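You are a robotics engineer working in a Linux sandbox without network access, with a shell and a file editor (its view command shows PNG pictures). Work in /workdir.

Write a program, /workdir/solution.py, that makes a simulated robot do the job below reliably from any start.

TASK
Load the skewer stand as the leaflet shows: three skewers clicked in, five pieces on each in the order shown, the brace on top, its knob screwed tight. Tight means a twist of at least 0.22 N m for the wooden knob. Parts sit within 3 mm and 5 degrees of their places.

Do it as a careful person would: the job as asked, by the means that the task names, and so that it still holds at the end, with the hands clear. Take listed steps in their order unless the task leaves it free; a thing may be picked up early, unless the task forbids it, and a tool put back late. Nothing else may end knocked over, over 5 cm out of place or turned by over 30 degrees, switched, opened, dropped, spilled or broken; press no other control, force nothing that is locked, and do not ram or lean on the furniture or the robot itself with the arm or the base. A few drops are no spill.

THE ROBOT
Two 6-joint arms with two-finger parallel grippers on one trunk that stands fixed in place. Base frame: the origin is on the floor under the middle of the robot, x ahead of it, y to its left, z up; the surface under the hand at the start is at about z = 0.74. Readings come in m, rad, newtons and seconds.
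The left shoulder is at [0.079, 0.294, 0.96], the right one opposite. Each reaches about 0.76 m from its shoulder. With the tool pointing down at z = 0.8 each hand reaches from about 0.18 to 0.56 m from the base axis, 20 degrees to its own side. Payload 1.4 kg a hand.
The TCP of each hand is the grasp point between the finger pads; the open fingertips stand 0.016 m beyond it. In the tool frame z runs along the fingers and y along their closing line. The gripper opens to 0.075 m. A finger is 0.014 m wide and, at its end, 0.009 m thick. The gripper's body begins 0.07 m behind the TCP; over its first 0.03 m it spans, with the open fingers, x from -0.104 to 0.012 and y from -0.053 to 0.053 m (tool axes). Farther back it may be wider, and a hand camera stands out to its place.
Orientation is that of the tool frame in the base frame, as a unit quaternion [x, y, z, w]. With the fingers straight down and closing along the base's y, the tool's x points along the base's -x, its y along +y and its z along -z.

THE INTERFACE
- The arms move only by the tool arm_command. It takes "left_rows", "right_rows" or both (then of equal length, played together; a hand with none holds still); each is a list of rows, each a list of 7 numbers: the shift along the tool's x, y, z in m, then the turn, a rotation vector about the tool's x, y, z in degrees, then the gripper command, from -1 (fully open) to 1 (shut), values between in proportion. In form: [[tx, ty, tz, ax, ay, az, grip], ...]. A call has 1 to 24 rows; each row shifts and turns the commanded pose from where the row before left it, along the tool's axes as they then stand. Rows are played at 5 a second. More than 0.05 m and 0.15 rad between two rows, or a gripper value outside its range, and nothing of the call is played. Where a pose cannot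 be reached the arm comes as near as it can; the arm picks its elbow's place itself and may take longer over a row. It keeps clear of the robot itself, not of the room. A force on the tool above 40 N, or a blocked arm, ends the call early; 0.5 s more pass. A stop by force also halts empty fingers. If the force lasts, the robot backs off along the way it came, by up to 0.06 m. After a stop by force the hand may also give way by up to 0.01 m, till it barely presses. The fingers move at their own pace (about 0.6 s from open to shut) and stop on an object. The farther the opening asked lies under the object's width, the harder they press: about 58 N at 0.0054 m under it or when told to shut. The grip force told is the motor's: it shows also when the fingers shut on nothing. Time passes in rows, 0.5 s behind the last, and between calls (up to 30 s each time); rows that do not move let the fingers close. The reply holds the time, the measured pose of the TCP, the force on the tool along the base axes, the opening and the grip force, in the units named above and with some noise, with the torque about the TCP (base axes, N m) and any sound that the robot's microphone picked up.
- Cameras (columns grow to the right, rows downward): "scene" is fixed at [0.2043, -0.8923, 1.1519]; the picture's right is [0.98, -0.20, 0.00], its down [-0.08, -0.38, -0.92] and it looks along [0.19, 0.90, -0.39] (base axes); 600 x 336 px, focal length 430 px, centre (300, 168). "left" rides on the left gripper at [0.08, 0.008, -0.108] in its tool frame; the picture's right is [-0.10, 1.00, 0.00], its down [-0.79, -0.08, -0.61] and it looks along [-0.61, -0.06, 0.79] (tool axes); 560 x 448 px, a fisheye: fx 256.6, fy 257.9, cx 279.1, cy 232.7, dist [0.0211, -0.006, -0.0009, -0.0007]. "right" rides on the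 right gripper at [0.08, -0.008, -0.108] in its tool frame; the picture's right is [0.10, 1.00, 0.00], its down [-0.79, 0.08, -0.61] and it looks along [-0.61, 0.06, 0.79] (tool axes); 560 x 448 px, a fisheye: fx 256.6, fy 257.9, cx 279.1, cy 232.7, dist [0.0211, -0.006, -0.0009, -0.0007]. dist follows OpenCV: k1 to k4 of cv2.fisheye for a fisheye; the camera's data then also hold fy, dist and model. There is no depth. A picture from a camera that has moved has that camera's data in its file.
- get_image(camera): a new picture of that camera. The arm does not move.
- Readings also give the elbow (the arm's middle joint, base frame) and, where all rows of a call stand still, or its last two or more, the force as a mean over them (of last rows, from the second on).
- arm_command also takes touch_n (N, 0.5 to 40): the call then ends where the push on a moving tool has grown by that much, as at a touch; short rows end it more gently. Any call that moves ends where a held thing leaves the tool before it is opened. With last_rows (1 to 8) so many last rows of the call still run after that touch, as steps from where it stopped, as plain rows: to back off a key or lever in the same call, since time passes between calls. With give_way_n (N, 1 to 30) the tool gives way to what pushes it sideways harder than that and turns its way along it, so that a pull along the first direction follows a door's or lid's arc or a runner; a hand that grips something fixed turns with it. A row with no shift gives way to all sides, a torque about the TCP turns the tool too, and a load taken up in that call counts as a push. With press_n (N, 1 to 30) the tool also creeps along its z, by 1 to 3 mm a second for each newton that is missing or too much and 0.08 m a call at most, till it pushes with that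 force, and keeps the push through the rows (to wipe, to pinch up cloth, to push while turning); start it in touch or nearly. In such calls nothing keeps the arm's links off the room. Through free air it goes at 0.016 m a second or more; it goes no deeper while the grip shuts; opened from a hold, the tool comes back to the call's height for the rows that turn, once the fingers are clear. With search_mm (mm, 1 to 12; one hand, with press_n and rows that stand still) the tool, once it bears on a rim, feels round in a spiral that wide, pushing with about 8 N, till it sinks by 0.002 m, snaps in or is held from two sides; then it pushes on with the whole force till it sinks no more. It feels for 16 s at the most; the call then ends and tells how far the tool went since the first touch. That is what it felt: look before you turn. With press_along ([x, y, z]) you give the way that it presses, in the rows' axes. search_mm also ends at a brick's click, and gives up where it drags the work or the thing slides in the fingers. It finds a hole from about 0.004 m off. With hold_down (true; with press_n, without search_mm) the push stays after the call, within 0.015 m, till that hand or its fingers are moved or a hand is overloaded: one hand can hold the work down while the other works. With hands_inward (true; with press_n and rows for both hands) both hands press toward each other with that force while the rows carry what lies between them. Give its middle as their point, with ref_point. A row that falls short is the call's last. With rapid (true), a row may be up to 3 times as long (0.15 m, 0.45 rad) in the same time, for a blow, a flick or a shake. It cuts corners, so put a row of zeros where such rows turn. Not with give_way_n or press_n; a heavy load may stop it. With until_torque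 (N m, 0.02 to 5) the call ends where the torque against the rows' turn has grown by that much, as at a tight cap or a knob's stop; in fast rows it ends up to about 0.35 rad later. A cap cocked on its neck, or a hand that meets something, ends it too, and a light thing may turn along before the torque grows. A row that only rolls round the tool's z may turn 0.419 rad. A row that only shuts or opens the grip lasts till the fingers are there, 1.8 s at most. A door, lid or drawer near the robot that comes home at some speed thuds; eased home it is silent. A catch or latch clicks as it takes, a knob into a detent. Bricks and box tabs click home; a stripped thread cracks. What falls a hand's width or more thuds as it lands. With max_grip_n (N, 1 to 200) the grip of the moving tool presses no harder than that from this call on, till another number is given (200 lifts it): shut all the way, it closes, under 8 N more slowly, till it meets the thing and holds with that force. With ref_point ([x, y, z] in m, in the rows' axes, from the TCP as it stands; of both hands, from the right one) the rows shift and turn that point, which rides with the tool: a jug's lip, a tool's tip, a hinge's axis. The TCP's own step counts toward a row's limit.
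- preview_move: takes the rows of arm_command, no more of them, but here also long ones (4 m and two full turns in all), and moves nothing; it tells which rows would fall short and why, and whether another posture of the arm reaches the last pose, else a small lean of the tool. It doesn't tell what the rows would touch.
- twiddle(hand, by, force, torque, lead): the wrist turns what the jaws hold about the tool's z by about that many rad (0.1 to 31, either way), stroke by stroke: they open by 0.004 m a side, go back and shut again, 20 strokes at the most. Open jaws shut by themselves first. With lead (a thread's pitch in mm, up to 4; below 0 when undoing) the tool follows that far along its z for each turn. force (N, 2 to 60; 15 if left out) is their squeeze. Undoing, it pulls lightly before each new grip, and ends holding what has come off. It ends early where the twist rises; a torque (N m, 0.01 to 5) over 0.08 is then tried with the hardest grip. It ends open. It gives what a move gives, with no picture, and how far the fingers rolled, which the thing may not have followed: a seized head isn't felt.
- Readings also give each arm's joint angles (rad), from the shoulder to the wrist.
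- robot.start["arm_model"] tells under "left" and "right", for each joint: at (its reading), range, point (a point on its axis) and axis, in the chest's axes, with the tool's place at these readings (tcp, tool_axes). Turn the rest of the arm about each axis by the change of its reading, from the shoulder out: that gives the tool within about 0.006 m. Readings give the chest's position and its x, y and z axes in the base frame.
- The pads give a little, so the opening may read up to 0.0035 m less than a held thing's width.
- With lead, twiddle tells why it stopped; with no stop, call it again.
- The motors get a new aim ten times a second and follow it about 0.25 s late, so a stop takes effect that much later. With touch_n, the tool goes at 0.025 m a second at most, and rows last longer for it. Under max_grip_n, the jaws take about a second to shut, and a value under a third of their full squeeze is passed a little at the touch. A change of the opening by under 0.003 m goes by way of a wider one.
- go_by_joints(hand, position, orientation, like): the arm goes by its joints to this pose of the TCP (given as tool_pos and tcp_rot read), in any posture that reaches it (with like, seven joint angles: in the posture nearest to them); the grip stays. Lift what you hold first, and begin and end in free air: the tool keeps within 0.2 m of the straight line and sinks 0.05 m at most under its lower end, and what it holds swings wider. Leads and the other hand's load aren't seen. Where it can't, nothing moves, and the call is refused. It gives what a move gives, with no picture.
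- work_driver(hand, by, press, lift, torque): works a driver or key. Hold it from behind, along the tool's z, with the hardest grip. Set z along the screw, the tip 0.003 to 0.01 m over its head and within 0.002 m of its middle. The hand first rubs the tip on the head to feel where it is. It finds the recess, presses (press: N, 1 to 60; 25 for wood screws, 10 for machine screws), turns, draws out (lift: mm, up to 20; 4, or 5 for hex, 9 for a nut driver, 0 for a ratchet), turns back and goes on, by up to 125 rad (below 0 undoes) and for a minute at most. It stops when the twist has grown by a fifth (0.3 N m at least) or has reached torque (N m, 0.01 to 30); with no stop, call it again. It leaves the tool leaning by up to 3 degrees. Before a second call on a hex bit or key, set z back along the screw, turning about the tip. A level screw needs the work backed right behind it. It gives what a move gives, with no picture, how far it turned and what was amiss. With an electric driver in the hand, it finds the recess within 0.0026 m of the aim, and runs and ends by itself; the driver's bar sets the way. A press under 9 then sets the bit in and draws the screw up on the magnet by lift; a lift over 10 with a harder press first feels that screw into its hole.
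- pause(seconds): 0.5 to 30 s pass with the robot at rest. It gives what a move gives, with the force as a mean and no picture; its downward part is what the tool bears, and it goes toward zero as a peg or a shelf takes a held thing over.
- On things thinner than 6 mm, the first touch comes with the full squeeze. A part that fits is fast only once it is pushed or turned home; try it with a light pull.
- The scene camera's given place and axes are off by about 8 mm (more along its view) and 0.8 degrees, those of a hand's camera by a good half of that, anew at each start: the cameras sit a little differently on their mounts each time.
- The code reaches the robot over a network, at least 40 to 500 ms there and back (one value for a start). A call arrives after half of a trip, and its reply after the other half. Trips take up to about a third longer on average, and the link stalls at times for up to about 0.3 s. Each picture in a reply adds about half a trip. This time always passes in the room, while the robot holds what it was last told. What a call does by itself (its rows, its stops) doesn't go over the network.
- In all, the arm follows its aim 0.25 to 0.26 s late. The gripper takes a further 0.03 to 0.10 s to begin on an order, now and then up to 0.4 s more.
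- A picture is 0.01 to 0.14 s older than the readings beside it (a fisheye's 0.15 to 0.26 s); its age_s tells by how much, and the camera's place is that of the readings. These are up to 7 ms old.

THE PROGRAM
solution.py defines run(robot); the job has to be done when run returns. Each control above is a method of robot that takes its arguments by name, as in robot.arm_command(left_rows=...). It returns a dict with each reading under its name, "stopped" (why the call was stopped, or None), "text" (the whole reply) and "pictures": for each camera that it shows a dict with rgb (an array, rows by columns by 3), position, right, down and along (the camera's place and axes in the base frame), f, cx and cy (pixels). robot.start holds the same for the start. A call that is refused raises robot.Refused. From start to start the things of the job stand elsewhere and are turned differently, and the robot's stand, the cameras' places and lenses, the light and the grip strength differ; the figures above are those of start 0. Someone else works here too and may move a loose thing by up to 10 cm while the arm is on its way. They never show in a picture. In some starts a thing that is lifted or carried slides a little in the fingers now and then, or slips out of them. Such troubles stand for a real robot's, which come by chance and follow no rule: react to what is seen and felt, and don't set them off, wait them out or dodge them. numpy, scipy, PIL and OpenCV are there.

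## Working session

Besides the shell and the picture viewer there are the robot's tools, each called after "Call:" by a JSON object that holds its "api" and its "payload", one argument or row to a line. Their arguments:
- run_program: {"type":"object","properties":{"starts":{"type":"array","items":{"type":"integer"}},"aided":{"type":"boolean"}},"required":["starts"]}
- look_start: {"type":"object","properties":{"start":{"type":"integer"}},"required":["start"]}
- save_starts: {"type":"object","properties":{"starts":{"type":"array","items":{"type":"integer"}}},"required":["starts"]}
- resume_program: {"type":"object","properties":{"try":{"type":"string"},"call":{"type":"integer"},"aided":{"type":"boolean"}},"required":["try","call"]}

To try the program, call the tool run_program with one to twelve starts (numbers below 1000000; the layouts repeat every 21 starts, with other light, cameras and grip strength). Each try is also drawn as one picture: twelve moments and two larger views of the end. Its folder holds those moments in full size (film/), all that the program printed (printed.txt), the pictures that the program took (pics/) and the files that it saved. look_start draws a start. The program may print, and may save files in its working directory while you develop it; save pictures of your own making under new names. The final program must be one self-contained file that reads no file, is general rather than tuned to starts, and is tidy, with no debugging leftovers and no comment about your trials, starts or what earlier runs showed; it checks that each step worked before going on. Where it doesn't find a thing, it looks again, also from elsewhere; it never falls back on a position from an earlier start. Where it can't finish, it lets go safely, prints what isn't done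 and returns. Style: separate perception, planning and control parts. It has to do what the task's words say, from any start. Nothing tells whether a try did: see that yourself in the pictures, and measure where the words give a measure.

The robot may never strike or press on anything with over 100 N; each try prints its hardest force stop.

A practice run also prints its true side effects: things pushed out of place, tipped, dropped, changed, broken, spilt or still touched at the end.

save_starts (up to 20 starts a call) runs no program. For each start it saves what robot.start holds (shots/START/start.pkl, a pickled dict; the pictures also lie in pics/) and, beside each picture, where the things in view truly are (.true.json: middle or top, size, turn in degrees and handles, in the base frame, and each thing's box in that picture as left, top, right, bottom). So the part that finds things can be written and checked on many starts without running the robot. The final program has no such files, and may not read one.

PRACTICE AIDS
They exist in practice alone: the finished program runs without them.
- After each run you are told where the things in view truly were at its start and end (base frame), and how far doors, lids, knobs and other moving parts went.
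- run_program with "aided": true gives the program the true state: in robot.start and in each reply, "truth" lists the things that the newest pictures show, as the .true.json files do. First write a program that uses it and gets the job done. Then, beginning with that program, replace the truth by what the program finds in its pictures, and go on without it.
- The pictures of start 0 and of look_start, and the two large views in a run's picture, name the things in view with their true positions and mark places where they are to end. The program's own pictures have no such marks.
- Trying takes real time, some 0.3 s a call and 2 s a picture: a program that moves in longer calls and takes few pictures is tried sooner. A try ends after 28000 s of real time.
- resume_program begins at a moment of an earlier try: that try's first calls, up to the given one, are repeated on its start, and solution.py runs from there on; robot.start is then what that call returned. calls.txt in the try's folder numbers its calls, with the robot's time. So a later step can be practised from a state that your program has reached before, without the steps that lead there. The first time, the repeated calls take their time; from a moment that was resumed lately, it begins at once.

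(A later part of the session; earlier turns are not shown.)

```bash
cd /workdir/dev; cat m4_things.py
```

```text
# ======================================================================================
# Perception: the things on the table
# ======================================================================================

TABLE = 0.74
BOARD = 10 * MM

SOCKETS = 64 * MM * heading(np.array([180, 60, -60]) * DEG)
SOCKET_TOP = 26.5 * MM
COLLAR_TOP = 30.5 * MM
SKEWER_LENGTH = 147 * MM
SHOULDER_TOP = 155.5 * MM
BRACE_TOP = 169.5 * MM
STUD_TOP = 182 * MM
TRAY = 5 * MM
RIM_PARTS = [Part("dark", lathe((107.8, 18.4), (99, 0), corners=120), 17.4 * MM)]
SOCKET_PARTS = [Part("brass", lathe((10.8, 5), (10.8, 26.4)) + at, 12 * MM) for at in SOCKETS]
POST_PARTS = [Part(None, lathe((4.9, 20), (4.9, 154.5)), 30 * MM), Part(None, lathe((10.1, 154.5), (10.1, 155.4))),
              Part(None, lathe((3.65, 155.4), (3.65, 181.9)))]
SHAFT = lathe((2.95, 0), (2.95, 136.6), (0.4, 146.8), corners=16)
PEG = Pose([-0.045, 0, 0.026])
BOARD_SIZES = {"white": (319.6, 209.7), "wood": (269.5, 189.7)}


def on_table(xy, yaw=0.0, height=0.0):
    return Pose([xy[0], xy[1], TABLE + height], about(2, yaw))


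def board_parts(name):
    return [Part(name, slab(*BOARD_SIZES[name], 12, (0, 0), (0, 10)), 9 * MM)]


def spins(period):
    """Turns about a thing's axis that leave it looking the same; a period of 0 stands for a round thing."""
    return Pose(np.zeros(3), about(2, np.arange(0, 2 * np.pi - 0.01, period or 15 * DEG)))


class Kind:
    """A sort of loose thing, in its own frame with z along its axis.

    parts give its outline, pucks (x, y, z, radius, half height) enclose it, width is what the jaws span,
    tips the heights at which the fingertips may end, symmetry the turn after which it looks the same
    (0 if round), and skin the middling hue and chroma by which it is known.
    """

    def __init__(self, name, parts, pucks, width, tips, symmetry=0, skin=None):
        self.name, self.parts, self.symmetry, self.skin = name, parts, symmetry * DEG, skin
        self.pucks, self.width, self.tips = np.array(pucks, float) * MM, width * MM, np.array(tips) * MM
        self.body = np.vstack([part.body for part in parts])
        self.height = np.ptp(self.body[:, 2])
        self.foot = (self.pucks[:, 2] - self.pucks[:, 4]).min() * UP
        self.twins = spins(self.symmetry)

    def matches(self, view, blob):
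        hue, chroma = (np.median(plane[blob[:, 1], blob[:, 0]]) for plane in (view.hue, view.chroma))
        return self.skin[0] < hue < self.skin[1] and self.skin[2] < chroma < self.skin[3]

    def close_up(self, view, pose):
        """The parts that show from close by."""
        return self.parts

    def like(self, pose, other):
        """Of the poses in which the thing looks the same as in pose, the one turned most like other."""
        twins = pose @ self.twins
        twin = twins[np.sum(twins.R * other.R, (1, 2)).argmax()]
        return twin if self.symmetry else Pose(twin.p, turn_onto(other.axis, twin.axis) @ other.R)


class Piece(Kind):
    """A piece of food: round or square with rounded edges, a hole along its axis, and alike at both ends."""

    def __init__(self, name, width, height, corner, edge, skin):
        rounding = [(edge, -height / 2), (0.3 * edge, 0.3 * edge - height / 2), (0, edge - height / 2)]
        body = slab(width, width, corner, *rounding, *[(inset, -z) for inset, z in rounding])
        super().__init__(name, [Part(name, body)], [(0, 0, 0, norm(body[:, :2]).max() / MM, height / 2)], width,
                         [z - height / 2 for z in (12, 8, 3.5) if height - z > 11], 90 * (corner < width / 2), skin)
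        self.twins = Pose(np.zeros(3), np.vstack([self.twins.R, about(0, np.pi) @ self.twins.R]))

    def close_up(self, view, pose):
        facing = unit(view.pose.p - pose.p) @ pose.axis
        hole = Part(None, lathe((4.5, np.sign(facing) * self.height / 2 / MM)))
        return self.parts + [hole] * int(abs(facing) > 0.3)


PIECES = [Piece("onion", 34.6, 18, 17.3, 1.3, (-48, -15, 0.18, 1.0)),
          Piece("pork", 30.8, 27, 7.8, 2.0, (8, 28, 0.18, 0.38)),
          Piece("pickle", 28.7, 19, 14.35, 1.4, (85, 112, 0.4, 1.3)),
          Piece("sausage", 31.2, 23, 15.6, 1.2, (10, 30, 0.38, 0.9)),
          Piece("pineapple", 30.3, 20, 6.4, 2.2, (72, 85, 0.5, 1.3))]
SKEWER = Kind("skewer", [Part("steel", lathe((10.3, -0.6))), Part(None, SHAFT, 8 * MM)],
              [(0, 0, -2, 9.5, 2), (0, 0, -12, 5, 5)] + [(0, 0, z, 3, 10) for z in range(17, 138, 20)], 5.8, (90, 100))
BRACE = Kind("brace", [Part("steel", lathe((15, 14)))]
             + [Part("steel", (slab(50, 12.4, 0.1, (0, 5)) + [0.035, 0, 0]) @ about(2, bearing(at)).T) for at in SOCKETS]
             + [Part("steel", lathe((9.8, 5.5)) + at) for at in SOCKETS],
             [(0, 0, 7, 15, 7)] + [(*at[:2] * f / MM, 3, 9.8, 3) for at in SOCKETS for f in (0.4, 0.7, 1)],
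             30, (6.5,), 120)
KNOB = Kind("knob", [Part("knob", lathe((10.4, -12.3), (17.6, -6.4), (17.6, 4.3), (16.2, 6.4))),
                     Part(None, lathe((10.4, -27), (10.4, -12.3)))],
            [(0, 0, -1, 17.6, 7.4), (0, 0, -17.5, 10.4, 9.5)], 35, (-6,), 0, (32, 44, 0.36, 0.7))
WANTED = {SKEWER: 3, **{kind: 3 for kind in PIECES}, BRACE: 1, KNOB: 1}


class Thing:
    def __init__(self, kind, pose):
        self.kind, self.pose = kind, pose


def guess_stand(view):
    """A rough pose of the stand, from brass sockets on a dark tray."""
    spots = []
    for blob in view.blobs("brass"):
        spot = view.on_level(blob.mean(0), TABLE + 0.018)
        around = spot + 0.03 * heading(np.arange(12) * np.pi / 6)
        if 0.2 < spot[0] < 0.7 and abs(spot[1]) < 0.45 and view.at("dark", around).mean() > 0.6:
            spots.append(spot)
    disc = lathe((35, 18), (90, 18), corners=18)
    best, least = None, 0.75
    for a, b in itertools.permutations(spots, 2):
        if abs(norm(b - a) - norm(SOCKETS[1] - SOCKETS[0])) < 0.025:
            yaw = bearing(b - a) - bearing(SOCKETS[1] - SOCKETS[0])
            middle = (a + b) / 2 - about(2, yaw) @ (SOCKETS[0] + SOCKETS[1]) / 2
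            pose = on_table(middle, wrap(yaw, 120 * DEG))
            points = pose.points(disc)
            score = view.at("dark", points)[view.sees(points)].sum() / max(view.sees(points).sum(), 20)
            if score > least:
                best, least = pose, score
    return best


def fit_from_afar(view, parts, pose, doubt, reaches):
    """A fixed thing in a picture whose own pose is uncertain by doubt (shift, turn)."""
    relative = view.pose.inverse() @ pose
    return Fit([view], parts, lambda x: view.pose.nudged(-x) @ relative, np.repeat(doubt, 3), reaches)


def plan_view(views, material, height, step):
    """A map of the table: grid points at a height, and how much they look like the material."""
    flat = np.mgrid[0.14:0.86:step, -0.70:0.52:step].transpose(1, 2, 0)
    grid = np.dstack([flat, np.full(flat.shape[:2], TABLE + height)])
    total, weights = 0.0, 1e-9
    for view in views:
        uv, sight = view.project(grid), grid - view.pose.p
        weight = (sample(view.free, uv) > 0.99) * (sight[..., 2] / norm(sight) ** 2) ** 4
        total, weights = total + sample(view.colour(material), uv) * weight, weights + weight
    return grid, (total / weights).astype(np.float32)


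def best_match(grid, plan, pattern, radius, yaws):
    """Where a pattern (a function of x and y: 1 on the material, -1 off it) suits a map best, and how well."""
    step = grid[1, 0, 0] - grid[0, 0, 0]
    count = int(radius / step)
    offsets = np.mgrid[-count:count + 1, -count:count + 1].transpose(1, 2, 0) * step
    best = (-np.inf, None)
    for yaw in yaws:
        wanted = pattern(*np.moveaxis(offsets @ about(2, yaw)[:2, :2], 2, 0))
        kernel = (wanted > 0) / np.sum(wanted > 0) - (wanted < 0) / np.sum(wanted < 0)
        score = cv2.filter2D(plan, -1, kernel.astype(np.float32), borderType=cv2.BORDER_CONSTANT)
        at = np.unravel_index(score.argmax(), score.shape)
        if score[at] > best[0]:
            best = (score[at], Pose(grid[at], about(2, yaw)))
    return best


def find_board(views, name):
    half = np.array(BOARD_SIZES[name]) * MM / 2

    def pattern(x, y):
        outside = np.maximum(abs(x) - half[0], abs(y) - half[1])
        return -np.sign(outside) * (abs(outside) < 0.03)

    score, pose = best_match(*plan_view(views, name, BOARD, 0.004), pattern, norm(half + 0.03),
                             np.arange(-90, 90, 3) * DEG)
    fit = fit_pose(views, board_parts(name), pose.shifted(-BOARD * UP), (0.01, 1e-5, 1e-5, 3 * DEG), (8, 4))
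    return fit.pose if score > 0.4 else None


def find_leaflet(views, stand):
    """The middle of the leaflet's foot, the edge of the paper beyond the stand."""
    grid, plan = plan_view(views, "white", 0.0, 0.004)
    ahead = grid - stand.p
    plan *= (abs(ahead[..., 0] - 0.24) < 0.14) & (abs(ahead[..., 1]) < 0.4)
    return best_match(grid, plan, lambda x, y: np.sign(x) * (abs(x) < 0.016) * (abs(y) < 0.21), 0.22,
                      np.arange(-30, 31, 2) * DEG)[1]


def find_brace(views):
    def pattern(x, y):
        along, across = (np.stack([x, y], -1) @ axes[:, :2].T / 0.064 for axes in (SOCKETS, np.cross(UP, SOCKETS)))
        outside = np.hypot(along - np.clip(along, 0, 0.066), across).min(-1) - 0.006
        return (outside < 0) * 1.0 - ((outside > 0.006) & (outside < 0.02))

    guesses = [best_match(*plan_view(views, "steel", height, 0.003), pattern, 0.095, np.arange(0, 120, 5) * DEG)[1]
               for height in (0.011, 0.031)]
    fit = max((fit_pose(views, BRACE.parts, guess.shifted(-0.005 * UP), (0.005, 0.006, 6 * DEG, 5 * DEG), (7, 4, 3, 2))
               for guess in guesses), key=lambda fit: fit.support)
    return [Thing(BRACE, fit.pose)] if fit.agreement > 0.45 else []


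def find_skewers(views, board):
    """The skewers that stand in the holder on the wooden board."""
    fits = [fit_pose(views, SKEWER.parts[:1], board @ Pose([0.1025, y, 0.0345]), (0.003, 1e-5, 1e-5, 1e-5), (4, 2))
            for y in (0.055, 0.0, -0.055)]
    return [Thing(SKEWER, fit.pose) for fit in fits if fit.agreement > 0.35]


def spot(view, kinds):
    """(kind, middle) for each patch that has the colour and about the size of a thing on the table."""
    spots = []
    for kind in kinds:
        for blob in view.blobs(kind.name, 30):
            at = view.on_level(blob.mean(0), TABLE + (0.022 if kind is KNOB else BOARD / 2 + kind.height / 2))
            if kind.matches(view, blob) and 0.16 < at[0] < 0.86 and abs(at[1]) < 0.7:
                rim = silhouette(view, Pose(at), kind.parts[0].body)[1]
                size = len(blob) / cv2.contourArea(rim.astype(np.float32))
                if (0.25 if kind is KNOB else 0.5) < size < 1.5 and sample(view.free, rim).mean() > 0.85:
                    spots.append((kind, at))
    return spots


def gather(views, kinds, stand):
    """(kind, middle, views that show it) for each thing spotted, the best attested first."""
    groups = []
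    for view in views:
        for kind, at in spot(view, kinds):
            if norm(stand.points(SOCKETS)[:, :2] - at[:2]).min() < 0.022:
                continue
            sight = at - view.pose.p
            entry = (at, (sight[2] / norm(sight) ** 2) ** 4, view)
            group = next((g for k, g in groups if k is kind and norm(g[0][0] - at) < 0.024), None)
            if group is None:
                groups.append((kind, [entry]))
            else:
                group.append(entry)
                group.sort(key=lambda e: -e[1])
    groups.sort(key=lambda item: -sum(e[1] ** 0.25 for e in item[1]))
    return [(kind, np.average([e[0] for e in group], 0, [e[1] for e in group]), [e[2] for e in group])
            for kind, group in groups]


def hole_evidence(views, kind, pose):
    """How clearly a dark hole shows where a piece at pose would have one, from 0 to 1."""
    evidence, weights = 0.0, 0.1
    for view in views:
        facing = unit(view.pose.p - pose.p) @ pose.axis
        z = np.sign(facing) * kind.height / 2 / MM
        hole, flesh = (view.at("shade", pose.points(lathe((r, z), corners=10))).mean() for r in (1.5, 8))
        weight = max(abs(facing) - 0.25, 0)
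        evidence, weights = evidence + weight * np.clip((hole - flesh) / 0.4, 0, 1), weights + weight
    return evidence / weights


def fit_resting(views, kind, at, R, level, tilt_spread, reaches=(5, 3, 2)):
    """Fits a thing whose lowest point rests at level, starting from the attitude R."""
    def place(x):
        turned = turn(x[3:]) @ R
        return Pose([at[0] + x[0], at[1] + x[1], level + x[2] - (kind.body @ turned[2]).min()], turned)

    spread = [0.008, 0.008, 1.2 * MM, tilt_spread, tilt_spread, 25 * DEG]
    return Fit(views, kind.parts, place, spread, reaches)


def resting_pose(views, kind, at, levels):
    """How a piece or the knob lies near at: flat, leaning or on its side. Returns its score and the fit."""
    def tried(attitudes, levels, tilt_spread, penalty):
        fits = [fit_resting(views, kind, start(level), R, level, tilt_spread) for R in attitudes for level in levels]
        return [(fit.agreement - penalty + (0.3 * hole_evidence(views, kind, fit.pose) if kind in PIECES else 0.2), fit)
                for fit in fits]

    def start(level):
        return at if len(views) > 1 else views[0].on_level(views[0].project(at), level + kind.height / 2)

    yaws = [about(2, yaw * DEG) for yaw in ((0, 30, 60) if kind.symmetry else (0,))]
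    flat = yaws + [about(0, np.pi)] * (kind is KNOB)
    best = max(tried(flat, levels, 0.3 * DEG, 0.0), key=lambda item: item[0])
    if best[0] < 1.08:
        ways = [about(2, azimuth * DEG) for azimuth in range(0, 360, 45)]
        leaning_ = [way @ about(1, 25 * DEG) @ way.T @ best[1].pose.R for way in ways[::2]]
        lying = [way @ about(1, 70 * DEG) for way in ways] if kind is KNOB else [way @ about(1, np.pi / 2) for way in ways[:4]]
        best = max([best] + tried(leaning_, levels[:1], 15 * DEG, 0.07) + tried(lying, levels, 3 * DEG, 0.07),
                   key=lambda item: item[0])
    return best


def settled(pose):
    """The pose with a slight tilt taken out: what doesn't lean clearly lies flat."""
    upright = np.sign(pose.axis[2]) * UP
    return Pose(pose.p, turn_onto(pose.axis, upright) @ pose.R) if angle_between(pose.axis, upright) < 9 * DEG else pose


class Landmark:
    """A fixed outline for the bundle adjustment; spread is (level shift, height, tilt, turn)."""

    def __init__(self, parts, pose, spread=(0.03, 1e-5, 1e-5, 10 * DEG)):
        self.parts, self.pose, self.spread = parts, pose, np.array(spread)[[0, 0, 1, 2, 2, 3]]


def adjust(views, landmarks, reach, matches=None):
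    """Bundle adjustment: the arms' joint errors, the views' poses and the landmarks' poses together."""
    if matches is None:
        matches = [(i, j, trace(view, mark.pose, mark.parts, reach))
                   for i, view in enumerate(views) for j, mark in enumerate(landmarks)]
    rows = [(np.full(found.sum(), i), np.full(found.sum(), j), points[found],
             unit(np.cross(*(views[i].rays(edge[found] + k * normal[found, ::-1] * [1, -1]) for k in (0, 1))))
             @ views[i].pose.R * views[i].focal[0])
            for i, j, (points, edge, normal, found) in matches if found.sum() > max(8, 0.5 * len(found))]
    seen_in, part_of, points, planes = (np.concatenate(column) for column in zip(*rows))
    arms = list(dict.fromkeys(view.kin for view in views))
    q, mounts = np.array([view.q for view in views]), stack([view.mount for view in views])
    places, freedom = stack([mark.pose for mark in landmarks]), np.array([mark.spread for mark in landmarks])
    slack = np.repeat([0.8 * MM, 0.15 * DEG], 3)
    sizes = np.cumsum([len(arms) * len(Kinematics.ERROR_SPREAD), 6 * len(views)])

    def unpack(x):
        errors, strays, moves = np.split(x, sizes)
        errors = errors.reshape(len(arms), -1) * Kinematics.ERROR_SPREAD
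        tools = Pose(np.zeros((len(q), 3)), np.zeros((len(q), 3, 3)))
        for kin, error in zip(arms, errors):
            own = np.array([view.kin is kin for view in views])
            tool = kin.true_pose(q[own], error)
            tools.p[own], tools.R[own] = tool.p, tool.R
        return errors, (tools @ mounts).nudged(strays.reshape(-1, 6) * slack), places.nudged(moves.reshape(-1, 6) * freedom)

    def misses(x):
        _, cameras, poses = unpack(x)
        relative = (cameras[:, None].inverse() @ poses[None])[seen_in, part_of]
        return np.sum(unit(relative.point(points)) * planes, 1)

    start = np.r_[np.concatenate([kin.error / Kinematics.ERROR_SPREAD for kin in arms]),
                  np.zeros(6 * len(views) + 6 * len(landmarks))]
    errors, cameras, poses = unpack(descend(misses, start, reach, len(points))[0])
    for kin, error in zip(arms, errors):
        kin.error = error
    for i, view in enumerate(views):
        view.pose = cameras[i]
    for j, mark in enumerate(landmarks):
        mark.pose = poses[j]


def calibrate(views):
    """Finds the arms' joint errors from the survey; returns the poses of the stand and the boards."""
    parts, guesses, matches = RIM_PARTS + SOCKET_PARTS, [], []
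    for i, view in enumerate(views):
        guess = guess_stand(view)
        fit = guess and fit_from_afar(view, parts, guess, (0.02, 4 * DEG), (12, 8, 4, 2))
        if fit and fit.agreement > 0.55:
            guesses.append(guess)
            matches.append((i, 0, trace(view, fit.pose, parts, 2)))
    if len({views[i].kin for i, *_ in matches}) < 2:
        return None
    stand = Landmark(parts, on_table(np.median([guess.p for guess in guesses], 0), bearing(guesses[0].R[:, 0])))
    for reach in (60, 4):
        adjust(views, [stand], reach, matches)
    boards = {name: find_board(views, name) for name in BOARD_SIZES}
    boards = {name: Landmark(board_parts(name), pose) for name, pose in boards.items() if pose}
    landmarks = [stand, *boards.values()]
    adjust(views, landmarks, 6)
    for kind, at, shown in gather(views, PIECES, stand.pose)[:15]:
        fit = max((fit_pose(shown, kind.parts, Pose(at, about(2, yaw * DEG)), (0.006, 0.005, 1e-4, 25 * DEG), (5, 3))
                   for yaw in ((0, 30, 60) if kind.symmetry else (0,))), key=lambda fit: fit.support)
        if len(shown) > 2 and fit.agreement > 0.6:
            landmarks.append(Landmark(kind.parts, fit.pose, (0.02, 3 * MM, 1e-4, 5 * DEG)))
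    for reach in (3, 2):
        adjust(views, landmarks, reach)
    return stand.pose, {name: board.pose for name, board in boards.items()}


def colour_share(view, kind, pose):
    """How much of a thing's middle shows its colour, or None where it is out of sight."""
    points = pose.points(0.6 * kind.parts[0].body)
    seen = view.sees(points)
    return view.at(kind.name, points[seen]).mean() if seen.mean() > 0.7 else None


def refit(view, kind, pose, spread, frame=None):
    """A thing from close by; spread is how far it may have shifted (mm) and turned (degrees) in frame."""
    spread = np.array(spread) * np.repeat([MM, DEG], 3)
    return track(view, kind.close_up(view, pose), pose, frame or Pose(pose.p), spread)


def fit_in_hand(view, load):
    """How a thing sits in the jaws, which is mostly as it was taken, but may have slid. Returns the fit."""
    steady = (1.5, 1, 0.5, 2, 4, 1) if load.kind is SKEWER else (1.5, 1.5, 1.5, 3, 3, 3)
    grip, pose = view.tool @ Pose(ANCHOR), view.tool @ load.pose
    fit = refit(view, load.kind, pose, steady, grip)
    for pivot in (0, -12, 12) if fit.agreement < 0.55 else ():
        turned = grip @ Pose(np.zeros(3), about(1, pivot * DEG)) @ grip.inverse() @ pose
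        slid = refit(view, load.kind, turned, (5, 1.5, 5, 3, 10, 3), grip)
        fit = slid if slid.agreement > fit.agreement + 0.08 else fit
    return fit


class Scene:
    """What is known of the table: the fixed things, the loose ones, and what the stand carries so far."""

    def __init__(self, views, stand, boards):
        self.stand, self.boards = stand, boards
        self.leaflet = find_leaflet(views, stand)
        self.loose = find_skewers(views, boards["wood"]) + find_brace(views)
        self.fitted = []
        self.look_for(views, PIECES)
        self.look_for(views, [KNOB])

    def of_kind(self, kind):
        return [thing for thing in self.loose if thing.kind is kind]

    def lacking(self, kind):
        """How many things of a kind are yet to go on the stand."""
        return WANTED[kind] - sum(thing.kind is kind for thing in self.fitted)

    def on_socket(self, socket):
        """The skewer and the pieces on a socket, from the bottom up."""
        return [thing for thing in self.fitted if norm(thing.pose.p[:2] - SOCKETS[socket, :2]) < 0.01]

    def stack_top(self, socket):
        return COLLAR_TOP + sum(thing.kind.height for thing in self.on_socket(socket)[1:])

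    def brace_on_peg(self):
        return any(norm(thing.pose.p - (self.boards["wood"] @ PEG).p) < 0.015 for thing in self.of_kind(BRACE))

    def over_edge(self, at):
        """How far a point lies outside the nearest board, seen from above."""
        return min((abs(pose.inverse().point(at)[:2]) - np.array(BOARD_SIZES[name]) * MM / 2).max()
                   for name, pose in self.boards.items())

    def levels(self, at):
        """The heights of the surfaces on which a thing near at may rest, the lowest first."""
        if norm((at - self.stand.p)[:2]) < 0.1:
            return [TABLE + TRAY]
        return [TABLE] * int(self.over_edge(at) > -0.012) + [TABLE + BOARD] * int(self.over_edge(at) < 0.008)

    def stand_parts(self):
        """The outline of the stand as it now is."""
        parts = RIM_PARTS + POST_PARTS
        for socket, at in enumerate(SOCKETS):
            count, collar = len(self.on_socket(socket)), at + COLLAR_TOP * UP
            shaft = Part(None, SHAFT + collar, self.stack_top(socket) + 6 * MM)
            bare = Part("steel", SKEWER.parts[0].body + collar)
            parts = parts + ([SOCKET_PARTS[socket]], [shaft, bare], [shaft])[min(count, 2)]
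        if not self.lacking(BRACE):
            parts = [part for part in parts if part is not POST_PARTS[2]] + [Part(None, lathe((3.65, 170), (3.65, 181.9)))]
            parts += [Part(part.material, part.body + SHOULDER_TOP * UP) for part in BRACE.parts]
        return parts

    def stand_in(self, view):
        """The stand's pose as one view has it, or None if it isn't where it was."""
        fit = fit_pose([view], self.stand_parts(), self.stand, (4 * MM, 3 * MM, 0.5 * DEG, 1 * DEG), (8, 4, 2, 2))
        print('    stand', fit.x[:3] / MM, fit.x[3:] / DEG, 'agree %.2f' % fit.agreement)  #DEV
        return fit.pose if fit.agreement > 0.35 else None

    def past_the_stand(self, view):
        """The view without the stand's post, its sockets and what it carries."""
        bodies = [part.body for part in POST_PARTS + SOCKET_PARTS]
        bodies += [thing.pose.points(1.15 * part.body) for thing in self.fitted for part in thing.kind.parts]
        return view.without([self.stand.points(body) for body in bodies])

    def look_for(self, views, kinds):
        """Adds the pieces or the knob that the views show where none is known."""
        for kind, at, shown in gather(views, kinds, self.stand):
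            paper = self.leaflet.inverse().point(at)
            if (paper[0] < 0.005 or abs(paper[1]) > 0.22) and self._vacant(kind, at):
                score, fit = resting_pose(shown[:5], kind, at, self.levels(at))
                surplus = len(self.of_kind(kind)) >= self.lacking(kind)
                if score > (0.9 if surplus else 0.7) and self._vacant(kind, fit.pose.p):
                    self.loose.append(Thing(kind, settled(fit.pose)))
                    print('    new', kind.name, fit.pose.p / MM, 'tilt %.0f score %.2f' % (angle_between(fit.pose.axis, UP) / DEG, score))  #DEV

    def _vacant(self, kind, at):
        return all(norm((thing.pose.p - at)[:2]) > (0.032 if kind is KNOB else 0.022)
                   for thing in self.loose if thing.kind.skin)

    def update(self, view):
        """Drops the things that a view shows to be gone, and adds those that it shows anew."""
        view = self.past_the_stand(view)
        near = sorted((thing for thing in self.loose if thing.kind.skin), key=lambda thing: norm(thing.pose.p - view.pose.p))
        unhidden = view
        for thing in near:
            share = colour_share(unhidden, thing.kind, thing.pose)
            if share is not None and share < 0.1 and norm(thing.pose.p - view.pose.p) < 0.33:
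                print('    gone', thing.kind.name, thing.pose.p / MM)  #DEV
                self.loose.remove(thing)
            else:
                unhidden = unhidden.without([thing.pose.points(thing.kind.body)])
        self.look_for([view], [kind for kind in PIECES + [KNOB] if self.lacking(kind)])

    def examine(self, view, thing):
        """Refits a loose thing from close by, and drops it if it isn't there."""
        kind, view = thing.kind, self.past_the_stand(view)
        spread = (5, 5, 2, 1, 1, 1) if kind is SKEWER else (5, 5, 2, 4, 4, 5)
        fit = refit(view, kind, thing.pose, spread)
        if kind.skin:
            afresh = resting_pose([view], kind, fit.pose.p, self.levels(fit.pose.p))[1]
            afresh = refit(view, kind, kind.like(afresh.pose, thing.pose), spread)
            print('    afresh', (afresh.pose.p - thing.pose.p) / MM, 'tilt %.0f agree %.2f against %.2f' % (angle_between(afresh.pose.axis, UP) / DEG, afresh.agreement, fit.agreement))  #DEV
            fit = afresh if afresh.agreement > fit.agreement + 0.06 else fit
        print('    examine', (fit.pose.p - thing.pose.p) / MM, 'tilt %.0f agree %.2f' % (angle_between(fit.pose.axis, UP) / DEG, fit.agreement))  #DEV
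        thing.pose = fit.pose if kind is BRACE else settled(fit.pose)
        if fit.agreement < 0.35:
            self.loose.remove(thing)

    def find_steel(self, kind, views):
        """Looks anew for the skewers or the brace."""
        if kind is BRACE:
            self.loose += find_brace(views)
        if kind is SKEWER:
            self.loose += [found for found in find_skewers(views, self.boards["wood"])
                           if all(norm(found.pose.p - known.pose.p) > 0.02 for known in self.of_kind(kind))]

    def shows(self, view, thing):
        """Whether a view bears out that a thing is in its place on the stand."""
        pose = (self.stand_in(view) or self.stand) @ thing.pose
        if thing.kind.skin:
            share = colour_share(view, thing.kind, pose)
            print('    shows', share)  #DEV
            return share is None or share > 0.2
        fit = refit(view, thing.kind, pose, (1, 1, 2, 2, 2, 2))
        print('    shows', fit.x[:3] / MM, fit.x[3:] / DEG, 'agree %.2f' % fit.agreement)  #DEV
        return fit.agreement > 0.25
```

```bash
cd /workdir/dev; cat m5_plan.py m6_arm.py
```

```text
# ======================================================================================
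# Planning
# ======================================================================================

HOVER = 50 * MM
LIFT = 30 * MM
SLACK = 14 * MM
OVERHEAD = 22 * MM
LEAD_IN = 5 * MM
TILTS = np.array([-40, -30, -20, -10, 0, 10, 18, 25, 32, 38, 44, 50, 57, 64]) * DEG


def hand_spheres(gap):
    """Spheres (x, y, z, radius) in the tool frame that enclose the fingers, the gripper and its camera."""
    rows = [(11.5, 4.5, -2.5, 2.5, 2), (4, 4.5, -10, 2.5, 3), (-5, 5, -18, 2, 3), (-16, 7, -28, 0, 3),
            (-30, 9, -46, -2, 4), (-46, 12, -66, -5, 4), (-60, 13, -88, -5, 5)]
    fingers = [(x, side * (gap / 2 / MM + r), z, r)
               for z, r, *span in rows for x in np.linspace(*span) for side in (-1, 1)]
    body = [(x, y, -82, 12) for x in np.linspace(-92, 0, 6) for y in np.linspace(-41, 41, 6)]
    back = [(x, y, -105, 20) for x in (-80, -44, -8) for y in (-30, 0, 30)] + [(-44, 0, -140, 40)]
    camera = [(87, 0, -117, 26), (55, 0, -118, 18), (25, 0, -115, 18)]
    return np.array(fingers + body + back + camera) * MM


def carried_spheres(kind, held):
    return np.c_[held.points(kind.pucks[:, :3]), np.hypot(*kind.pucks[:, 3:].T)]


def upright_pucks(kind, pose):
    """Upright cylinders (x, y, z, radius, half height) that enclose a thing at pose."""
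    radius, half = kind.pucks[:, 3:].T
    rise, lean = abs(pose.axis[2]), norm(pose.axis[:2])
    return np.c_[pose.points(kind.pucks[:, :3]), np.hypot(radius, half * lean), half * rise + radius * lean]


class Obstacles:
    """What the arm has to keep clear of: the table and the boards below, and everything that stands on them."""

    def __init__(self, scene, without=()):
        stand = np.array([(0, 0, 91, 5, 91), (0, 0, 152, 10, 3)] + [(*at[:2] / MM, 13, 10.5, 13) for at in SOCKETS]) * MM
        pucks = [np.c_[scene.stand.points(stand[:, :3]), stand[:, 3:]]]
        pucks += [upright_pucks(thing.kind, thing.pose) for thing in scene.loose if thing not in without]
        pucks += [upright_pucks(thing.kind, scene.stand @ thing.pose) for thing in scene.fitted]
        self.pucks, self.tray = np.vstack(pucks), scene.stand.p
        self.boards = [(pose, np.r_[np.array(BOARD_SIZES[name]) * MM / 2, BOARD]) for name, pose in scene.boards.items()]
        slope = about(1, -55 * DEG)
        self.boxes = [(Pose([0, 0, 0.4]), (0.165, 0.42, 0.4)), (Pose([0, 0, 1.0]), (0.11, 0.2, 0.4)),
                      (scene.leaflet @ Pose(slope @ [0.15, 0, -0.05], slope), (0.15, 0.215, 0.05)),
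                      (scene.boards["wood"] @ Pose([0.1025, 0, 0.02]), (0.017, 0.082, 0.011))]
        if not scene.brace_on_peg():
            self.boxes.append((scene.boards["wood"] @ PEG, (0.012, 0.012, 0.02)))

    @staticmethod
    def _from_boxes(boxes, points):
        outside = np.array([abs((points - pose.p) @ pose.R) - half for pose, half in boxes])
        return (norm(np.maximum(outside, 0)) + np.minimum(outside.max(-1), 0)).min(0)

    def gaps(self, centres, radii):
        """For each set of spheres, its least distance from the floor and from everything else."""
        x, y, z = np.moveaxis(centres, -1, 0).astype(np.float32)
        radius, height = np.hypot(x - self.tray[0], y - self.tray[1]), z - TABLE
        floor = np.minimum(height - TRAY * (radius < 0.104), self._from_boxes(self.boards, centres))
        rim = np.hypot(radius - 0.104, np.maximum(height - 0.0145, 0)) - 0.004
        rest = np.minimum(rim, self._from_boxes(self.boxes, centres))
        low, high = centres.reshape(-1, 3).min(0) - 0.09, centres.reshape(-1, 3).max(0) + 0.09
        extent = self.pucks[:, [3, 3, 4]]
        near = np.all((self.pucks[:, :3] + extent > low) & (self.pucks[:, :3] - extent < high), 1)
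        for px, py, pz, radius, half in self.pucks[near].astype(np.float32):
            out, over = np.sqrt((x - px) ** 2 + (y - py) ** 2) - radius, abs(z - pz) - half
            rest = np.minimum(rest, np.where((out > 0) & (over > 0), np.sqrt(out ** 2 + over ** 2), np.maximum(out, over)))
        return (floor - radii).min(-1), (rest - radii).min(-1)

    def arm_gaps(self, kin, q, spheres):
        centres = np.concatenate([kin.true_pose(q).points(spheres[:, :3]), kin.forearm(q)], -2)
        return self.gaps(centres, np.r_[spheres[:, 3], [0.042] * 4])


def via_postures(kin, ends):
    """Postures that a route may pass through: the ends, lifted and drawn in, and a scatter between them."""
    tools = kin.true_pose(ends)
    inward = unit((kin.base - tools.p) * [1, 1, 0])
    shifts = np.array([rise * UP + back * inward for rise in (0.02, 0.05, 0.1, 0.16, 0.23) for back in (0, 0.05, 0.12)])
    lifted, room = kin.readings_for(tools[None].shifted(shifts))
    chance = np.random.default_rng(0)
    blend = np.clip(chance.uniform(-0.3, 1.3, (250, 1)), 0, 1)
    scatter = chance.normal([0, -0.2, -0.1, 0, 0, 0], [0.2, 0.25, 0.3, 0.3, 0.1, 0.1], (250, 6))
    scatter += ends[0] + blend * (ends[1] - ends[0])
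    usable = (kin.inverse(kin.forward(scatter))[1] > 0.1) & (kin.forward(scatter).axis[:, 2] < -0.2)
    return np.vstack([ends, lifted[room > 0.05], scatter[usable]])


def route(kin, start, goal, obstacles, spheres, margin):
    """Postures by which the arm gets from start to goal, or None.

    Away from the ends it keeps the margin, and twice that over the floor, where something unseen may lie.
    """
    ends = np.array([start, goal])
    tight, places = np.array(obstacles.arm_gaps(kin, ends, spheres)) - 2 * MM, kin.true_pose(ends).p
    margins = np.array([[2 * margin], [margin]])

    def free(q):
        away = norm(kin.true_pose(q).p[:, None] - places)
        least = np.minimum((tight[:, None] + 9 * margin * away).min(-1), margins)
        return np.all(obstacles.arm_gaps(kin, q, spheres) > least, 0)

    nodes = via_postures(kin, ends)
    nodes = nodes[free(nodes) | (np.arange(len(nodes)) < 2)]
    points = kin.true_pose(nodes).p
    lengths = 0.05 + norm(points[:, None] - points) + 0.1 * abs(nodes[:, None] - nodes).max(-1)
    checked = set()
    for _ in range(250):
        before = dijkstra(lengths, indices=1, return_predecessors=True)[1]
        way = [0]
        while way[-1] > 1 or len(way) == 1:
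            way.append(before[way[-1]])
        if way[-1] < 0:
            break
        for a, b in zip(way, way[1:]):
            if (a, b) not in checked and not free(np.linspace(nodes[a], nodes[b], int(lengths[a, b] / 0.015))).all():
                lengths[a, b] = lengths[b, a] = np.inf
                break
            checked.add((a, b))
        else:
            return nodes[way[1:]]
    return None


def strain(kin, obstacles, stops, spheres, least=1.5 * MM):
    """What it costs to pass through tool poses (the last array dimension); infinite where it can't be done."""
    q, room = kin.readings_for(stops)
    room = room.min(-1)
    cost = np.full(room.shape, np.inf)
    within = (room > 0.04 + 10 * least) & (stops.axis[..., 0, 2] < -0.2)
    if within.any():
        floor, rest = (gap.min(-1) for gap in obstacles.arm_gaps(kin, q[within], spheres))
        cost[within] = np.where(np.minimum(floor, rest) > least, 0, np.inf) + (
            ramp(room[within], 0.4, 0.05) ** 2 + 0.3 * ramp(floor, 0.008, 0) + 3 * ramp(rest, 0.012, 0) ** 2
            + 0.05 * np.sum((q[within][:, 0, 4:] - Kinematics.SQUARE[4:]) ** 2, -1))
    return cost


def holds(kind):
    """Tool poses in a thing's own frame that grip it, and a cost for each."""
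    sectors = np.arange(0, 120, 15) * DEG if kind is BRACE else [0.0]
    tilt, tip, azimuth = (a.ravel() for a in np.meshgrid(TILTS, kind.tips, sectors))
    R = leaning(azimuth, tilt)
    height = tip + 6 * MM * np.cos(tilt) + 7 * MM * abs(np.sin(tilt))
    cost = (tilt / (50 * DEG)) ** 2 + 2 * ramp(abs(tilt), 50 * DEG, 64 * DEG) + 20 * (tip - kind.tips.min())
    return Pose(height[:, None] * UP - R @ ANCHOR, R), cost


def squared(held, gripped):
    """A thing's pose in the tool frame once the jaws have centred it, at the point gripped, and laid it square."""
    R = turn_onto(held.axis, held.axis * [1, 0, 1]) @ held.R
    return Pose(held.point(gripped) * [1, 0, 1] - R @ gripped, R)


def backed_off(tool, distance):
    return tool.shifted(-distance * tool.axis)


def grasping(kin, obstacles, kind, grasps, least=1.5 * MM):
    """What it costs to come in along the fingers, to grip and to lift."""
    stops = backed_off(grasps[..., None], np.array([0, 0.4, 1, 0])[:, None] * HOVER)
    return strain(kin, obstacles, stops.shifted(np.outer([0, 0, 0, LIFT], UP)), hand_spheres(kind.width + SLACK), least)


def picking(kin, obstacles, thing, hold):
    """For each hold, the best tool pose that takes the thing so, and its cost."""
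    grasps = (thing.pose @ thing.kind.twins)[None] @ hold[:, None]
    costs = grasping(kin, obstacles, thing.kind, grasps)
    return grasps[np.arange(len(costs)), costs.argmin(1)], costs.min(1)


# Where a thing is to go. ways holds its poses, by alternative and by stop on the way down, and costs what
# it costs to let go there. On the stand, seat is its last pose in the stand's frame and mouth the height
# at which its foot meets its mate; on the table both are None.
Goal = collections.namedtuple("Goal", "ways costs seat mouth")


def placing(kin, obstacles, kind, hold, goal):
    """For each hold, the thing's first and last pose on its best way to the goal, and the cost."""
    stops = goal.ways[None] @ hold[:, None, None]
    costs = strain(kin, obstacles, stops[..., None], hand_spheres(kind.width + SLACK))
    costs = np.maximum.accumulate(costs, -1) + goal.costs
    way, stop = np.unravel_index(costs.reshape(len(costs), -1).argmin(1), costs.shape[1:])
    return goal.ways[way, 0], goal.ways[way, stop], costs.min((1, 2))


def stand_goal(scene, kind, at, mouth, rises, turns=0.0):
    """The goal with its seat at a point of the stand; the thing may be let go at the given rises above it."""
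    entry = mouth - at[2] - kind.foot[2]
    stops = Pose(np.outer([entry + OVERHEAD, entry - LEAD_IN, *rises], UP), about(2, np.asarray(turns)))
    ways = (scene.stand @ Pose(at) @ spins(kind.symmetry * (kind is BRACE)))[:, None] @ stops[None]
    return Goal(ways, np.r_[np.inf, np.inf, 15 * np.array(rises)], Pose(at), mouth)


def open_goals(scene, kind):
    """The places on the stand at which a thing of the kind is still wanted."""
    if kind is BRACE:
        return [stand_goal(scene, kind, SHOULDER_TOP * UP, STUD_TOP, [0])]
    if kind is KNOB:
        goal = stand_goal(scene, kind, BRACE_TOP * UP - kind.foot, STUD_TOP, [7.5 * MM] * 3, np.array([0, 0, -1, -2, -3]) * 30 * DEG)
        return [goal._replace(costs=np.r_[[np.inf] * 4, 0])]
    goals = []
    for socket, at in enumerate(SOCKETS):
        if kind is SKEWER and not scene.on_socket(socket):
            goals.append(stand_goal(scene, kind, at + COLLAR_TOP * UP, SOCKET_TOP, [0]))
        elif all(thing.kind is not kind for thing in scene.on_socket(socket)):
            base, tip = scene.stack_top(socket), COLLAR_TOP + SKEWER_LENGTH
            threaded = tip - base - kind.height - 8 * MM
            rises = np.linspace(threaded, max(threaded - 0.06, 4 * MM), 5)
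            goals.append(stand_goal(scene, kind, at + base * UP - kind.foot, tip, rises))
    return goals


def table_goals(scene, kind, without=()):
    """Free places where a thing can be set down upright, or tilted so little that it drops flat; the roomiest first."""
    obstacles, reach = Obstacles(scene, without), (norm(kind.pucks[:, :2]) + kind.pucks[:, 3]).max()
    tilts = np.array({BRACE: [0], KNOB: [0, -8, 8]}.get(kind, [0, -12, 12, -24, 24])) * DEG
    attitudes = (spins(0).R[:, None] @ about(1, tilts)).reshape(-1, 3, 3)
    bottom = np.minimum((attitudes[:, 2] @ kind.body.T).min(1), kind.foot[2])
    spots = []
    for x, y in itertools.product(np.arange(0.24, 0.53, 0.035), np.arange(-0.56, 0.4, 0.035)):
        at = np.array([x, y, TABLE])
        at[2] = scene.levels(at)[-1]
        room = obstacles.gaps(np.array([[at + 0.015 * UP]]), reach)[1][0]
        if room > 0.015 and abs(scene.over_edge(at)) > reach + 0.005 and norm((at - scene.stand.p)[:2]) > 0.11:
            spots.append((min(room, 0.06) - 0.2 * norm((at - scene.stand.p)[:2]), at))
    goals = []
    for _, at in sorted(spots, key=lambda spot: -spot[0]):
        if all(norm((at - goal.ways.p[0, 0])[:2]) > 0.06 for goal in goals):
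            ways = Pose(at - np.outer(bottom, UP), attitudes)[:, None].shifted(np.outer([LIFT, 0], UP))
            goals.append(Goal(ways, np.tile(abs(tilts), 24)[:, None] * 3 + [np.inf, 0], None, None))
    return goals


# One hand takes thing with the tool at grasp, that is by hold, and lets go of it at the pose end of goal.
Transfer = collections.namedtuple("Transfer", "cost side thing grasp hold goal end")


def transfers(kins, scene, things, goals, without=()):
    """For each pair of a thing and the index of a goal, the cheapest transfer, where there is any."""
    kind, found = things[0].kind, {}
    hold, awkward = holds(kind)
    for side, kin in kins.items():
        picks = [picking(kin, Obstacles(scene, [thing, *without]), thing, hold) for thing in things]
        usable = np.flatnonzero(np.any([np.isfinite(cost) for _, cost in picks], 0))
        for index, goal in enumerate(goals if len(usable) else ()):
            gone = things if len(things) == 1 else []
            _, ends, place = placing(kin, Obstacles(scene, [*gone, *without]), kind, hold[usable], goal)
            for thing, (grasps, pick) in zip(things, picks):
                total = (awkward + pick)[usable] + place
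                best = total.argmin()
                if total[best] < found.get((thing, index), [np.inf])[0]:
                    found[thing, index] = Transfer(total[best], side, thing, grasps[usable[best]], hold[usable[best]],
                                                   goal, ends[best])
    return found


def cheapest(options):
    return min(options, key=lambda option: option.cost, default=None)


def direct_transfer(kins, scene, things, goals):
    """The first step of the cheapest way to bring things to goals, each with one hand and one grip, or None."""
    found = transfers(kins, scene, things, goals)
    slots = [*range(len(goals)), *[None] * (len(things) - len(goals))]
    plans = [[found[pair] for pair in zip(things, order) if pair in found] for order in set(itertools.permutations(slots))]
    return cheapest(min(plans, key=lambda plan: sum(step.cost - 20 for step in plan)))


def detour(kins, scene, thing, goals):
    """The cheapest transfer to a place on the table from which the thing can go on to one of the goals, or None."""
    best = None
    firsts = transfers(kins, scene, [thing], table_goals(scene, thing.kind, [thing])[:20]).values()
    for first in sorted(firsts, key=lambda first: first.cost):
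        if best and best.cost < first.cost + 1:
            break
        end = Pose(first.end.p, turn_onto(first.end.axis, UP) @ first.end.R)
        onward = cheapest(transfers(kins, scene, [Thing(thing.kind, end)], goals, [thing]).values())
        if onward and (best is None or first.cost + onward.cost < best.cost):
            best = first._replace(cost=first.cost + onward.cost)
    return best


def next_transfer(kins, scene, kind):
    """What to move next so that a thing of the kind gets to the stand, or None."""
    things, goals = scene.of_kind(kind), open_goals(scene, kind)
    best = direct_transfer(kins, scene, things, goals)
    if kind is not SKEWER and (best is None or best.cost > 5):
        detours = [detour(kins, scene, thing, goals) for thing in ([best.thing] if best else things)]
        best = cheapest(option for option in [best and best._replace(cost=best.cost - 1), *detours] if option)
    return best


def best_stroke(kins, scene, knob):
    """The hand, its first pose and the angle of the longest clockwise stroke round the knob, or None."""
    azimuths, best = np.arange(270, -271, -10) * DEG, (0.0, None)
    obstacles, spheres = Obstacles(scene), hand_spheres(KNOB.width + SLACK)
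    for (side, kin), tilt in itertools.product(kins.items(), np.arange(0, 31, 5) * DEG):
        R = leaning(azimuths, tilt)
        tools = Pose(knob - 7 * MM * UP - R @ ANCHOR, R)
        usable = np.isfinite(strain(kin, obstacles, tools[:, None].shifted(np.outer([0, -0.008, 0.02], UP)), spheres))
        edges = np.flatnonzero(np.diff(np.r_[0, usable, 0])).reshape(-1, 2)
        for first, after in edges:
            spare = max(0, after - first - 20) // 2
            angle = azimuths[first + spare] - azimuths[after - 1 - spare]
            if angle - 2 * tilt > best[0]:
                best = (angle - 2 * tilt, (side, tools[first + spare], angle))
    return best[1]
# ======================================================================================
# Control
# ======================================================================================

class Arm:
    """Drives one arm along joint paths, making up for the friction in its joints.

    The joints' commanded angles can't be read: aim is an estimate of them, and doubt its variance.
    """

    DEAD_BAND = np.array([5, 11, 11, 7, 7, 6]) * 1e-3
    WIDEST = 0.075

    def __init__(self, robot, side, readings):
        self.robot, self.side, self.readings = robot, side, readings
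        self.kin = Kinematics(readings["arm_model"][side], np.array(readings["chest position"], float))
        self.aim, self.doubt = self.q, np.full(6, 0.005 ** 2)
        self.opening = self.WIDEST
        self.heard = ""

    def read(self, name):
        return np.array(self.readings[f"{self.side}_{name}"], float)

    @property
    def q(self):
        return self.read("joint angles")[self.kin.joints]

    @property
    def gap(self):
        return float(self.read("finger_gap"))

    def send(self, steps, **options):
        """Plays steps (shift and turn in the tool's axes) with the present opening; returns why it was stopped, or None."""
        grip, rows = float(np.clip(1 - 2 * self.opening / self.WIDEST, -1, 1)), []
        for shift, spin in np.reshape(steps, (-1, 2, 3)):
            count = 1 + int(max(norm(shift) / 0.049, norm(spin) / 0.148))
            rows += [[*map(float, np.r_[turn(-spin * i / count) @ shift, spin / DEG] / count), grip] for i in range(count)]
        for first in range(0, len(rows), 24):
            reply = self.robot.arm_command(**{self.side + "_rows": rows[first:first + 24]}, **options)
            self.readings.update(reply)
            self.heard += " ".join(line for line in reply["text"].splitlines() if line.startswith("heard"))
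            for line in reply["text"].splitlines():  #DEV
                if not line.startswith(('left_', 'right_', 'chest', 'left j', 'right j', 'clock')): print('    >', self.robot.n, line[:110])  #DEV
            if reply["stopped"]:
                return reply["stopped"]
        return None

    def jaws(self, opening, **options):
        self.opening = opening
        self.send(np.zeros(6), **options)

    def paced(self, path, stride):
        """The path cut into rows of at most stride, with a gentle start and end."""
        dense = np.vstack([np.linspace(a, b, 8, endpoint=False) for a, b in zip(path, path[1:])] + [path[-1]])
        tool = self.kin.forward(dense)
        swing = norm(turn_vector(np.swapaxes(tool.R[:-1], 1, 2) @ tool.R[1:]))
        cost = np.r_[0, np.cumsum(np.maximum(norm(np.diff(tool.p, axis=0)) / stride, swing / 0.12) + 1e-9)]
        count = int(np.ceil(cost[-1] + 1.2)) if cost[-1] > 0.3 else 1
        pace = np.ones(count)
        pace[0], pace[-1] = 0.5, 0.3
        at = np.cumsum(pace) / pace.sum() * cost[-1]
        return np.stack([np.interp(at, cost, joint) for joint in dense.T], 1)

    def follow(self, goals, touching=False, **options):
        """Takes the joint readings through goals, one a row; returns why it was stopped, or None.

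        A joint moves only once its aim leads it by the dead band, so the aims run ahead of the goals.
        """
        for part in np.array_split(goals, -(-len(goals) // 22)):
            at, aims, run = self.q, [self.aim], np.zeros(6)
            lead, short = self.aim - at, abs(part[-1] - at) < 0.02
            for goal in part:
                step = (goal - at) * (abs(goal - at) > 1e-3)
                at, run = at + step, step + run * (np.sign(step) * run >= 0)
                lead = np.sign(run) * np.maximum(0.9 * self.DEAD_BAND, np.sign(run) * lead * short)
                aims.append(at + lead)
            aimed = self.kin.forward(np.array(aims + aims[-1:]))
            steps = aimed[:-1].inverse() @ aimed[1:]
            stopped = self.send(np.hstack([steps.p, turn_vector(steps.R)]), **options)
            if stopped:
                self.lose_aim(aimed.p)
                return stopped
            self.aim = aims[-1]
            if not touching:
                self.correct_aim(lead, abs(run) > 0.03)
        return None

    def lose_aim(self, path):
        """A stop leaves the aim on its path, next to the tool, and turned as the tool is."""
        line, here = np.vstack([np.linspace(a, b, 20) for a, b in zip(path, path[1:])]), self.kin.forward(self.q)
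        self.aim = self.kin.inverse(Pose(line[norm(line - here.p).argmin()], here.R))[0]
        self.doubt = np.full(6, 0.01 ** 2)

    def correct_aim(self, lead, moved):
        """In free air, a joint that has moved trails its aim by the dead band, and none by much more."""
        surprise = (self.q + lead - self.aim) * moved
        self.doubt = np.maximum(self.doubt + 0.001 ** 2, surprise ** 2 - 0.007 ** 2)
        gain = self.doubt / (self.doubt + 0.004 ** 2) * moved
        limit = 1.3 * self.DEAD_BAND + 0.006
        self.aim, self.doubt = np.clip(self.aim + gain * surprise, self.q - limit, self.q + limit), self.doubt * (1 - gain)


class Hand(Arm):
    """An arm with its camera and its load (a thing with its pose in the tool frame), moved in terms of true poses."""

    def __init__(self, robot, side, readings):
        super().__init__(robot, side, readings)
        tool = Pose(self.read("tool_pos"), Rotation.from_quat(self.read("tcp_rot")).as_matrix())
        self.mount = tool.inverse() @ camera_pose(readings["pictures"][side])
        self.load = None

    @property
    def tool(self):
        return self.kin.true_pose(self.q)

    @property
    def foot(self):
        """Where the lowest point on the load's axis is."""
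        return self.foot_at(self.q)

    def foot_at(self, q):
        return (self.kin.true_pose(q) @ self.load.pose).point(self.load.kind.foot)

    def grips(self, kind):
        return abs(self.gap - kind.width) < min(5 * MM, 0.6 * kind.width)

    def look(self):
        picture = self.robot.get_image(camera=self.side)["pictures"][self.side]
        return View(picture, self.kin, self.q, self.mount, self.gap)

    def spheres(self):
        if self.load is None:
            return hand_spheres(max(self.gap, self.opening))
        return np.vstack([hand_spheres(self.gap), carried_spheres(self.load.kind, self.load.pose)])

    def through(self, postures, stride=0.04):
        legs = zip([self.q, *postures], postures)
        return self.follow(np.vstack([self.paced(np.array(leg), stride) for leg in legs]))

    def line(self, goal, stride=0.015, **options):
        """Moves the tool straight toward goal, as far as it reaches; returns why it was stopped, or None."""
        fractions = np.linspace(0, 1, 2 + int(norm(goal.p - self.tool.p) / 0.01))[1:]
        path, room = self.kin.readings_for(self.tool.toward(goal, fractions))
        path = path[np.minimum.accumulate(room) > 0.01]
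        return self.follow(self.paced(np.vstack([self.q, path]), stride), **options) if len(path) else "out of reach"

    def spin(self, tool, centre, angle, sink=0.0, stride=0.02, **options):
        """Takes the tool from the pose tool round the vertical through centre, sinking by sink on the way."""
        share = np.linspace(0, 1, 3 + int(abs(angle) / 0.15))
        poses = Pose(centre - np.outer(share * sink, UP), about(2, share * angle)) @ tool.shifted(-centre)
        path, room = self.kin.readings_for(poses)
        path = path[np.minimum.accumulate(room) > 0.01]
        return self.follow(self.paced(path, stride), **options) if len(path) > 1 else "out of reach"

    def nudge(self, shift, twist):
        """Moves the load's foot sideways by a little and twists it, with the wrist alone, which is the most exact."""
        probes = self.q + np.vstack([np.zeros(6), np.eye(6)[3:] * 1e-4])
        turned = self.kin.true_pose(probes).R
        moved = np.c_[self.foot_at(probes)[:, :2], turn_vector(turned @ turned[0].T)[:, 2]]
        weights = np.array([1, 1, 0.064 if twist else 0.002])
        step = np.linalg.lstsq((moved[1:] - moved[0]).T * 1e4 * weights[:, None], np.r_[shift[:2], twist] * weights, rcond=None)[0]
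        self.follow(np.array([self.q + np.r_[0, 0, 0, step / max(1, abs(step).max() / 0.1)]]))

    def dipped(self, height):
        """The posture with the load's foot at height. Where the shoulder alone takes it nearly straight there,
        the other joints are left as they are, since every joint that moves adds to the error."""
        drop, way = self.foot[2] - height, self.foot_at(self.q + np.eye(6)[1] * 0.02) - self.foot
        if norm(way[:2]) < 0.35 * abs(way[2]):
            return self.q - np.eye(6)[1] * 0.02 * drop / way[2]
        return self.kin.readings_for(self.tool.shifted(-drop * UP))[0]

    def dip(self, height, **options):
        return self.follow(np.linspace(self.q, self.dipped(height), 4)[1:], **options)

    def aim_at(self, mouth, tolerance, yaw=None):
        """Sets the load, a little above mouth, so that a dip takes its foot there, turned to yaw if that matters."""
        for _ in range(6):
            if not 2.5 * MM < self.foot[2] - mouth[2] < 16 * MM:
                self.dip(mouth[2] + 7 * MM)
            miss = (mouth - self.foot_at(self.dipped(mouth[2])))[:2]
            twist = 0.0 if yaw is None else wrap(yaw - bearing((self.tool @ self.load.pose).R[:, 0]), self.load.kind.symmetry)
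            print('      aim', miss / MM, 'twist %.1f height %.1f' % (twist / DEG, (self.foot[2] - mouth[2]) / MM))  #DEV
            if norm(miss) < tolerance and abs(twist) < 0.7 * DEG:
                break
            self.nudge(miss, twist)

    def lower(self, mouth, depth, force):
        """Lowers the load's foot to depth below mouth, or till it meets the force; returns how deep it got."""
        self.line(self.tool.shifted(mouth - depth * UP - self.foot), touching=True, touch_n=force)
        print('    lowered %.1f of %.1f' % ((mouth[2] - self.foot[2]) / MM, depth / MM), 'off', (self.foot - mouth)[:2] / MM, 'F', self.read('contact_force'), 'gap %.1f' % (self.gap / MM))  #DEV
        return mouth[2] - self.foot[2]

    def wind_up(self, centre, torque):
        """Twists what the jaws hold clockwise by small steps; returns the torque that it bears, up to about torque."""
        resting = self.read("moment")[2]
        for _ in range(12):
            self.spin(self.tool, centre, -0.017, touching=True)
            print('      twist %.2f' % (self.read("moment")[2] - resting), self.read("moment"), 'az %.1f' % (bearing(self.tool.R[:, 1]) / DEG))  #DEV
            if min(self.read("moment")[2], self.read("moment")[2] - resting) > torque:
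                break
        return min(self.read("moment")[2], self.read("moment")[2] - resting)
```

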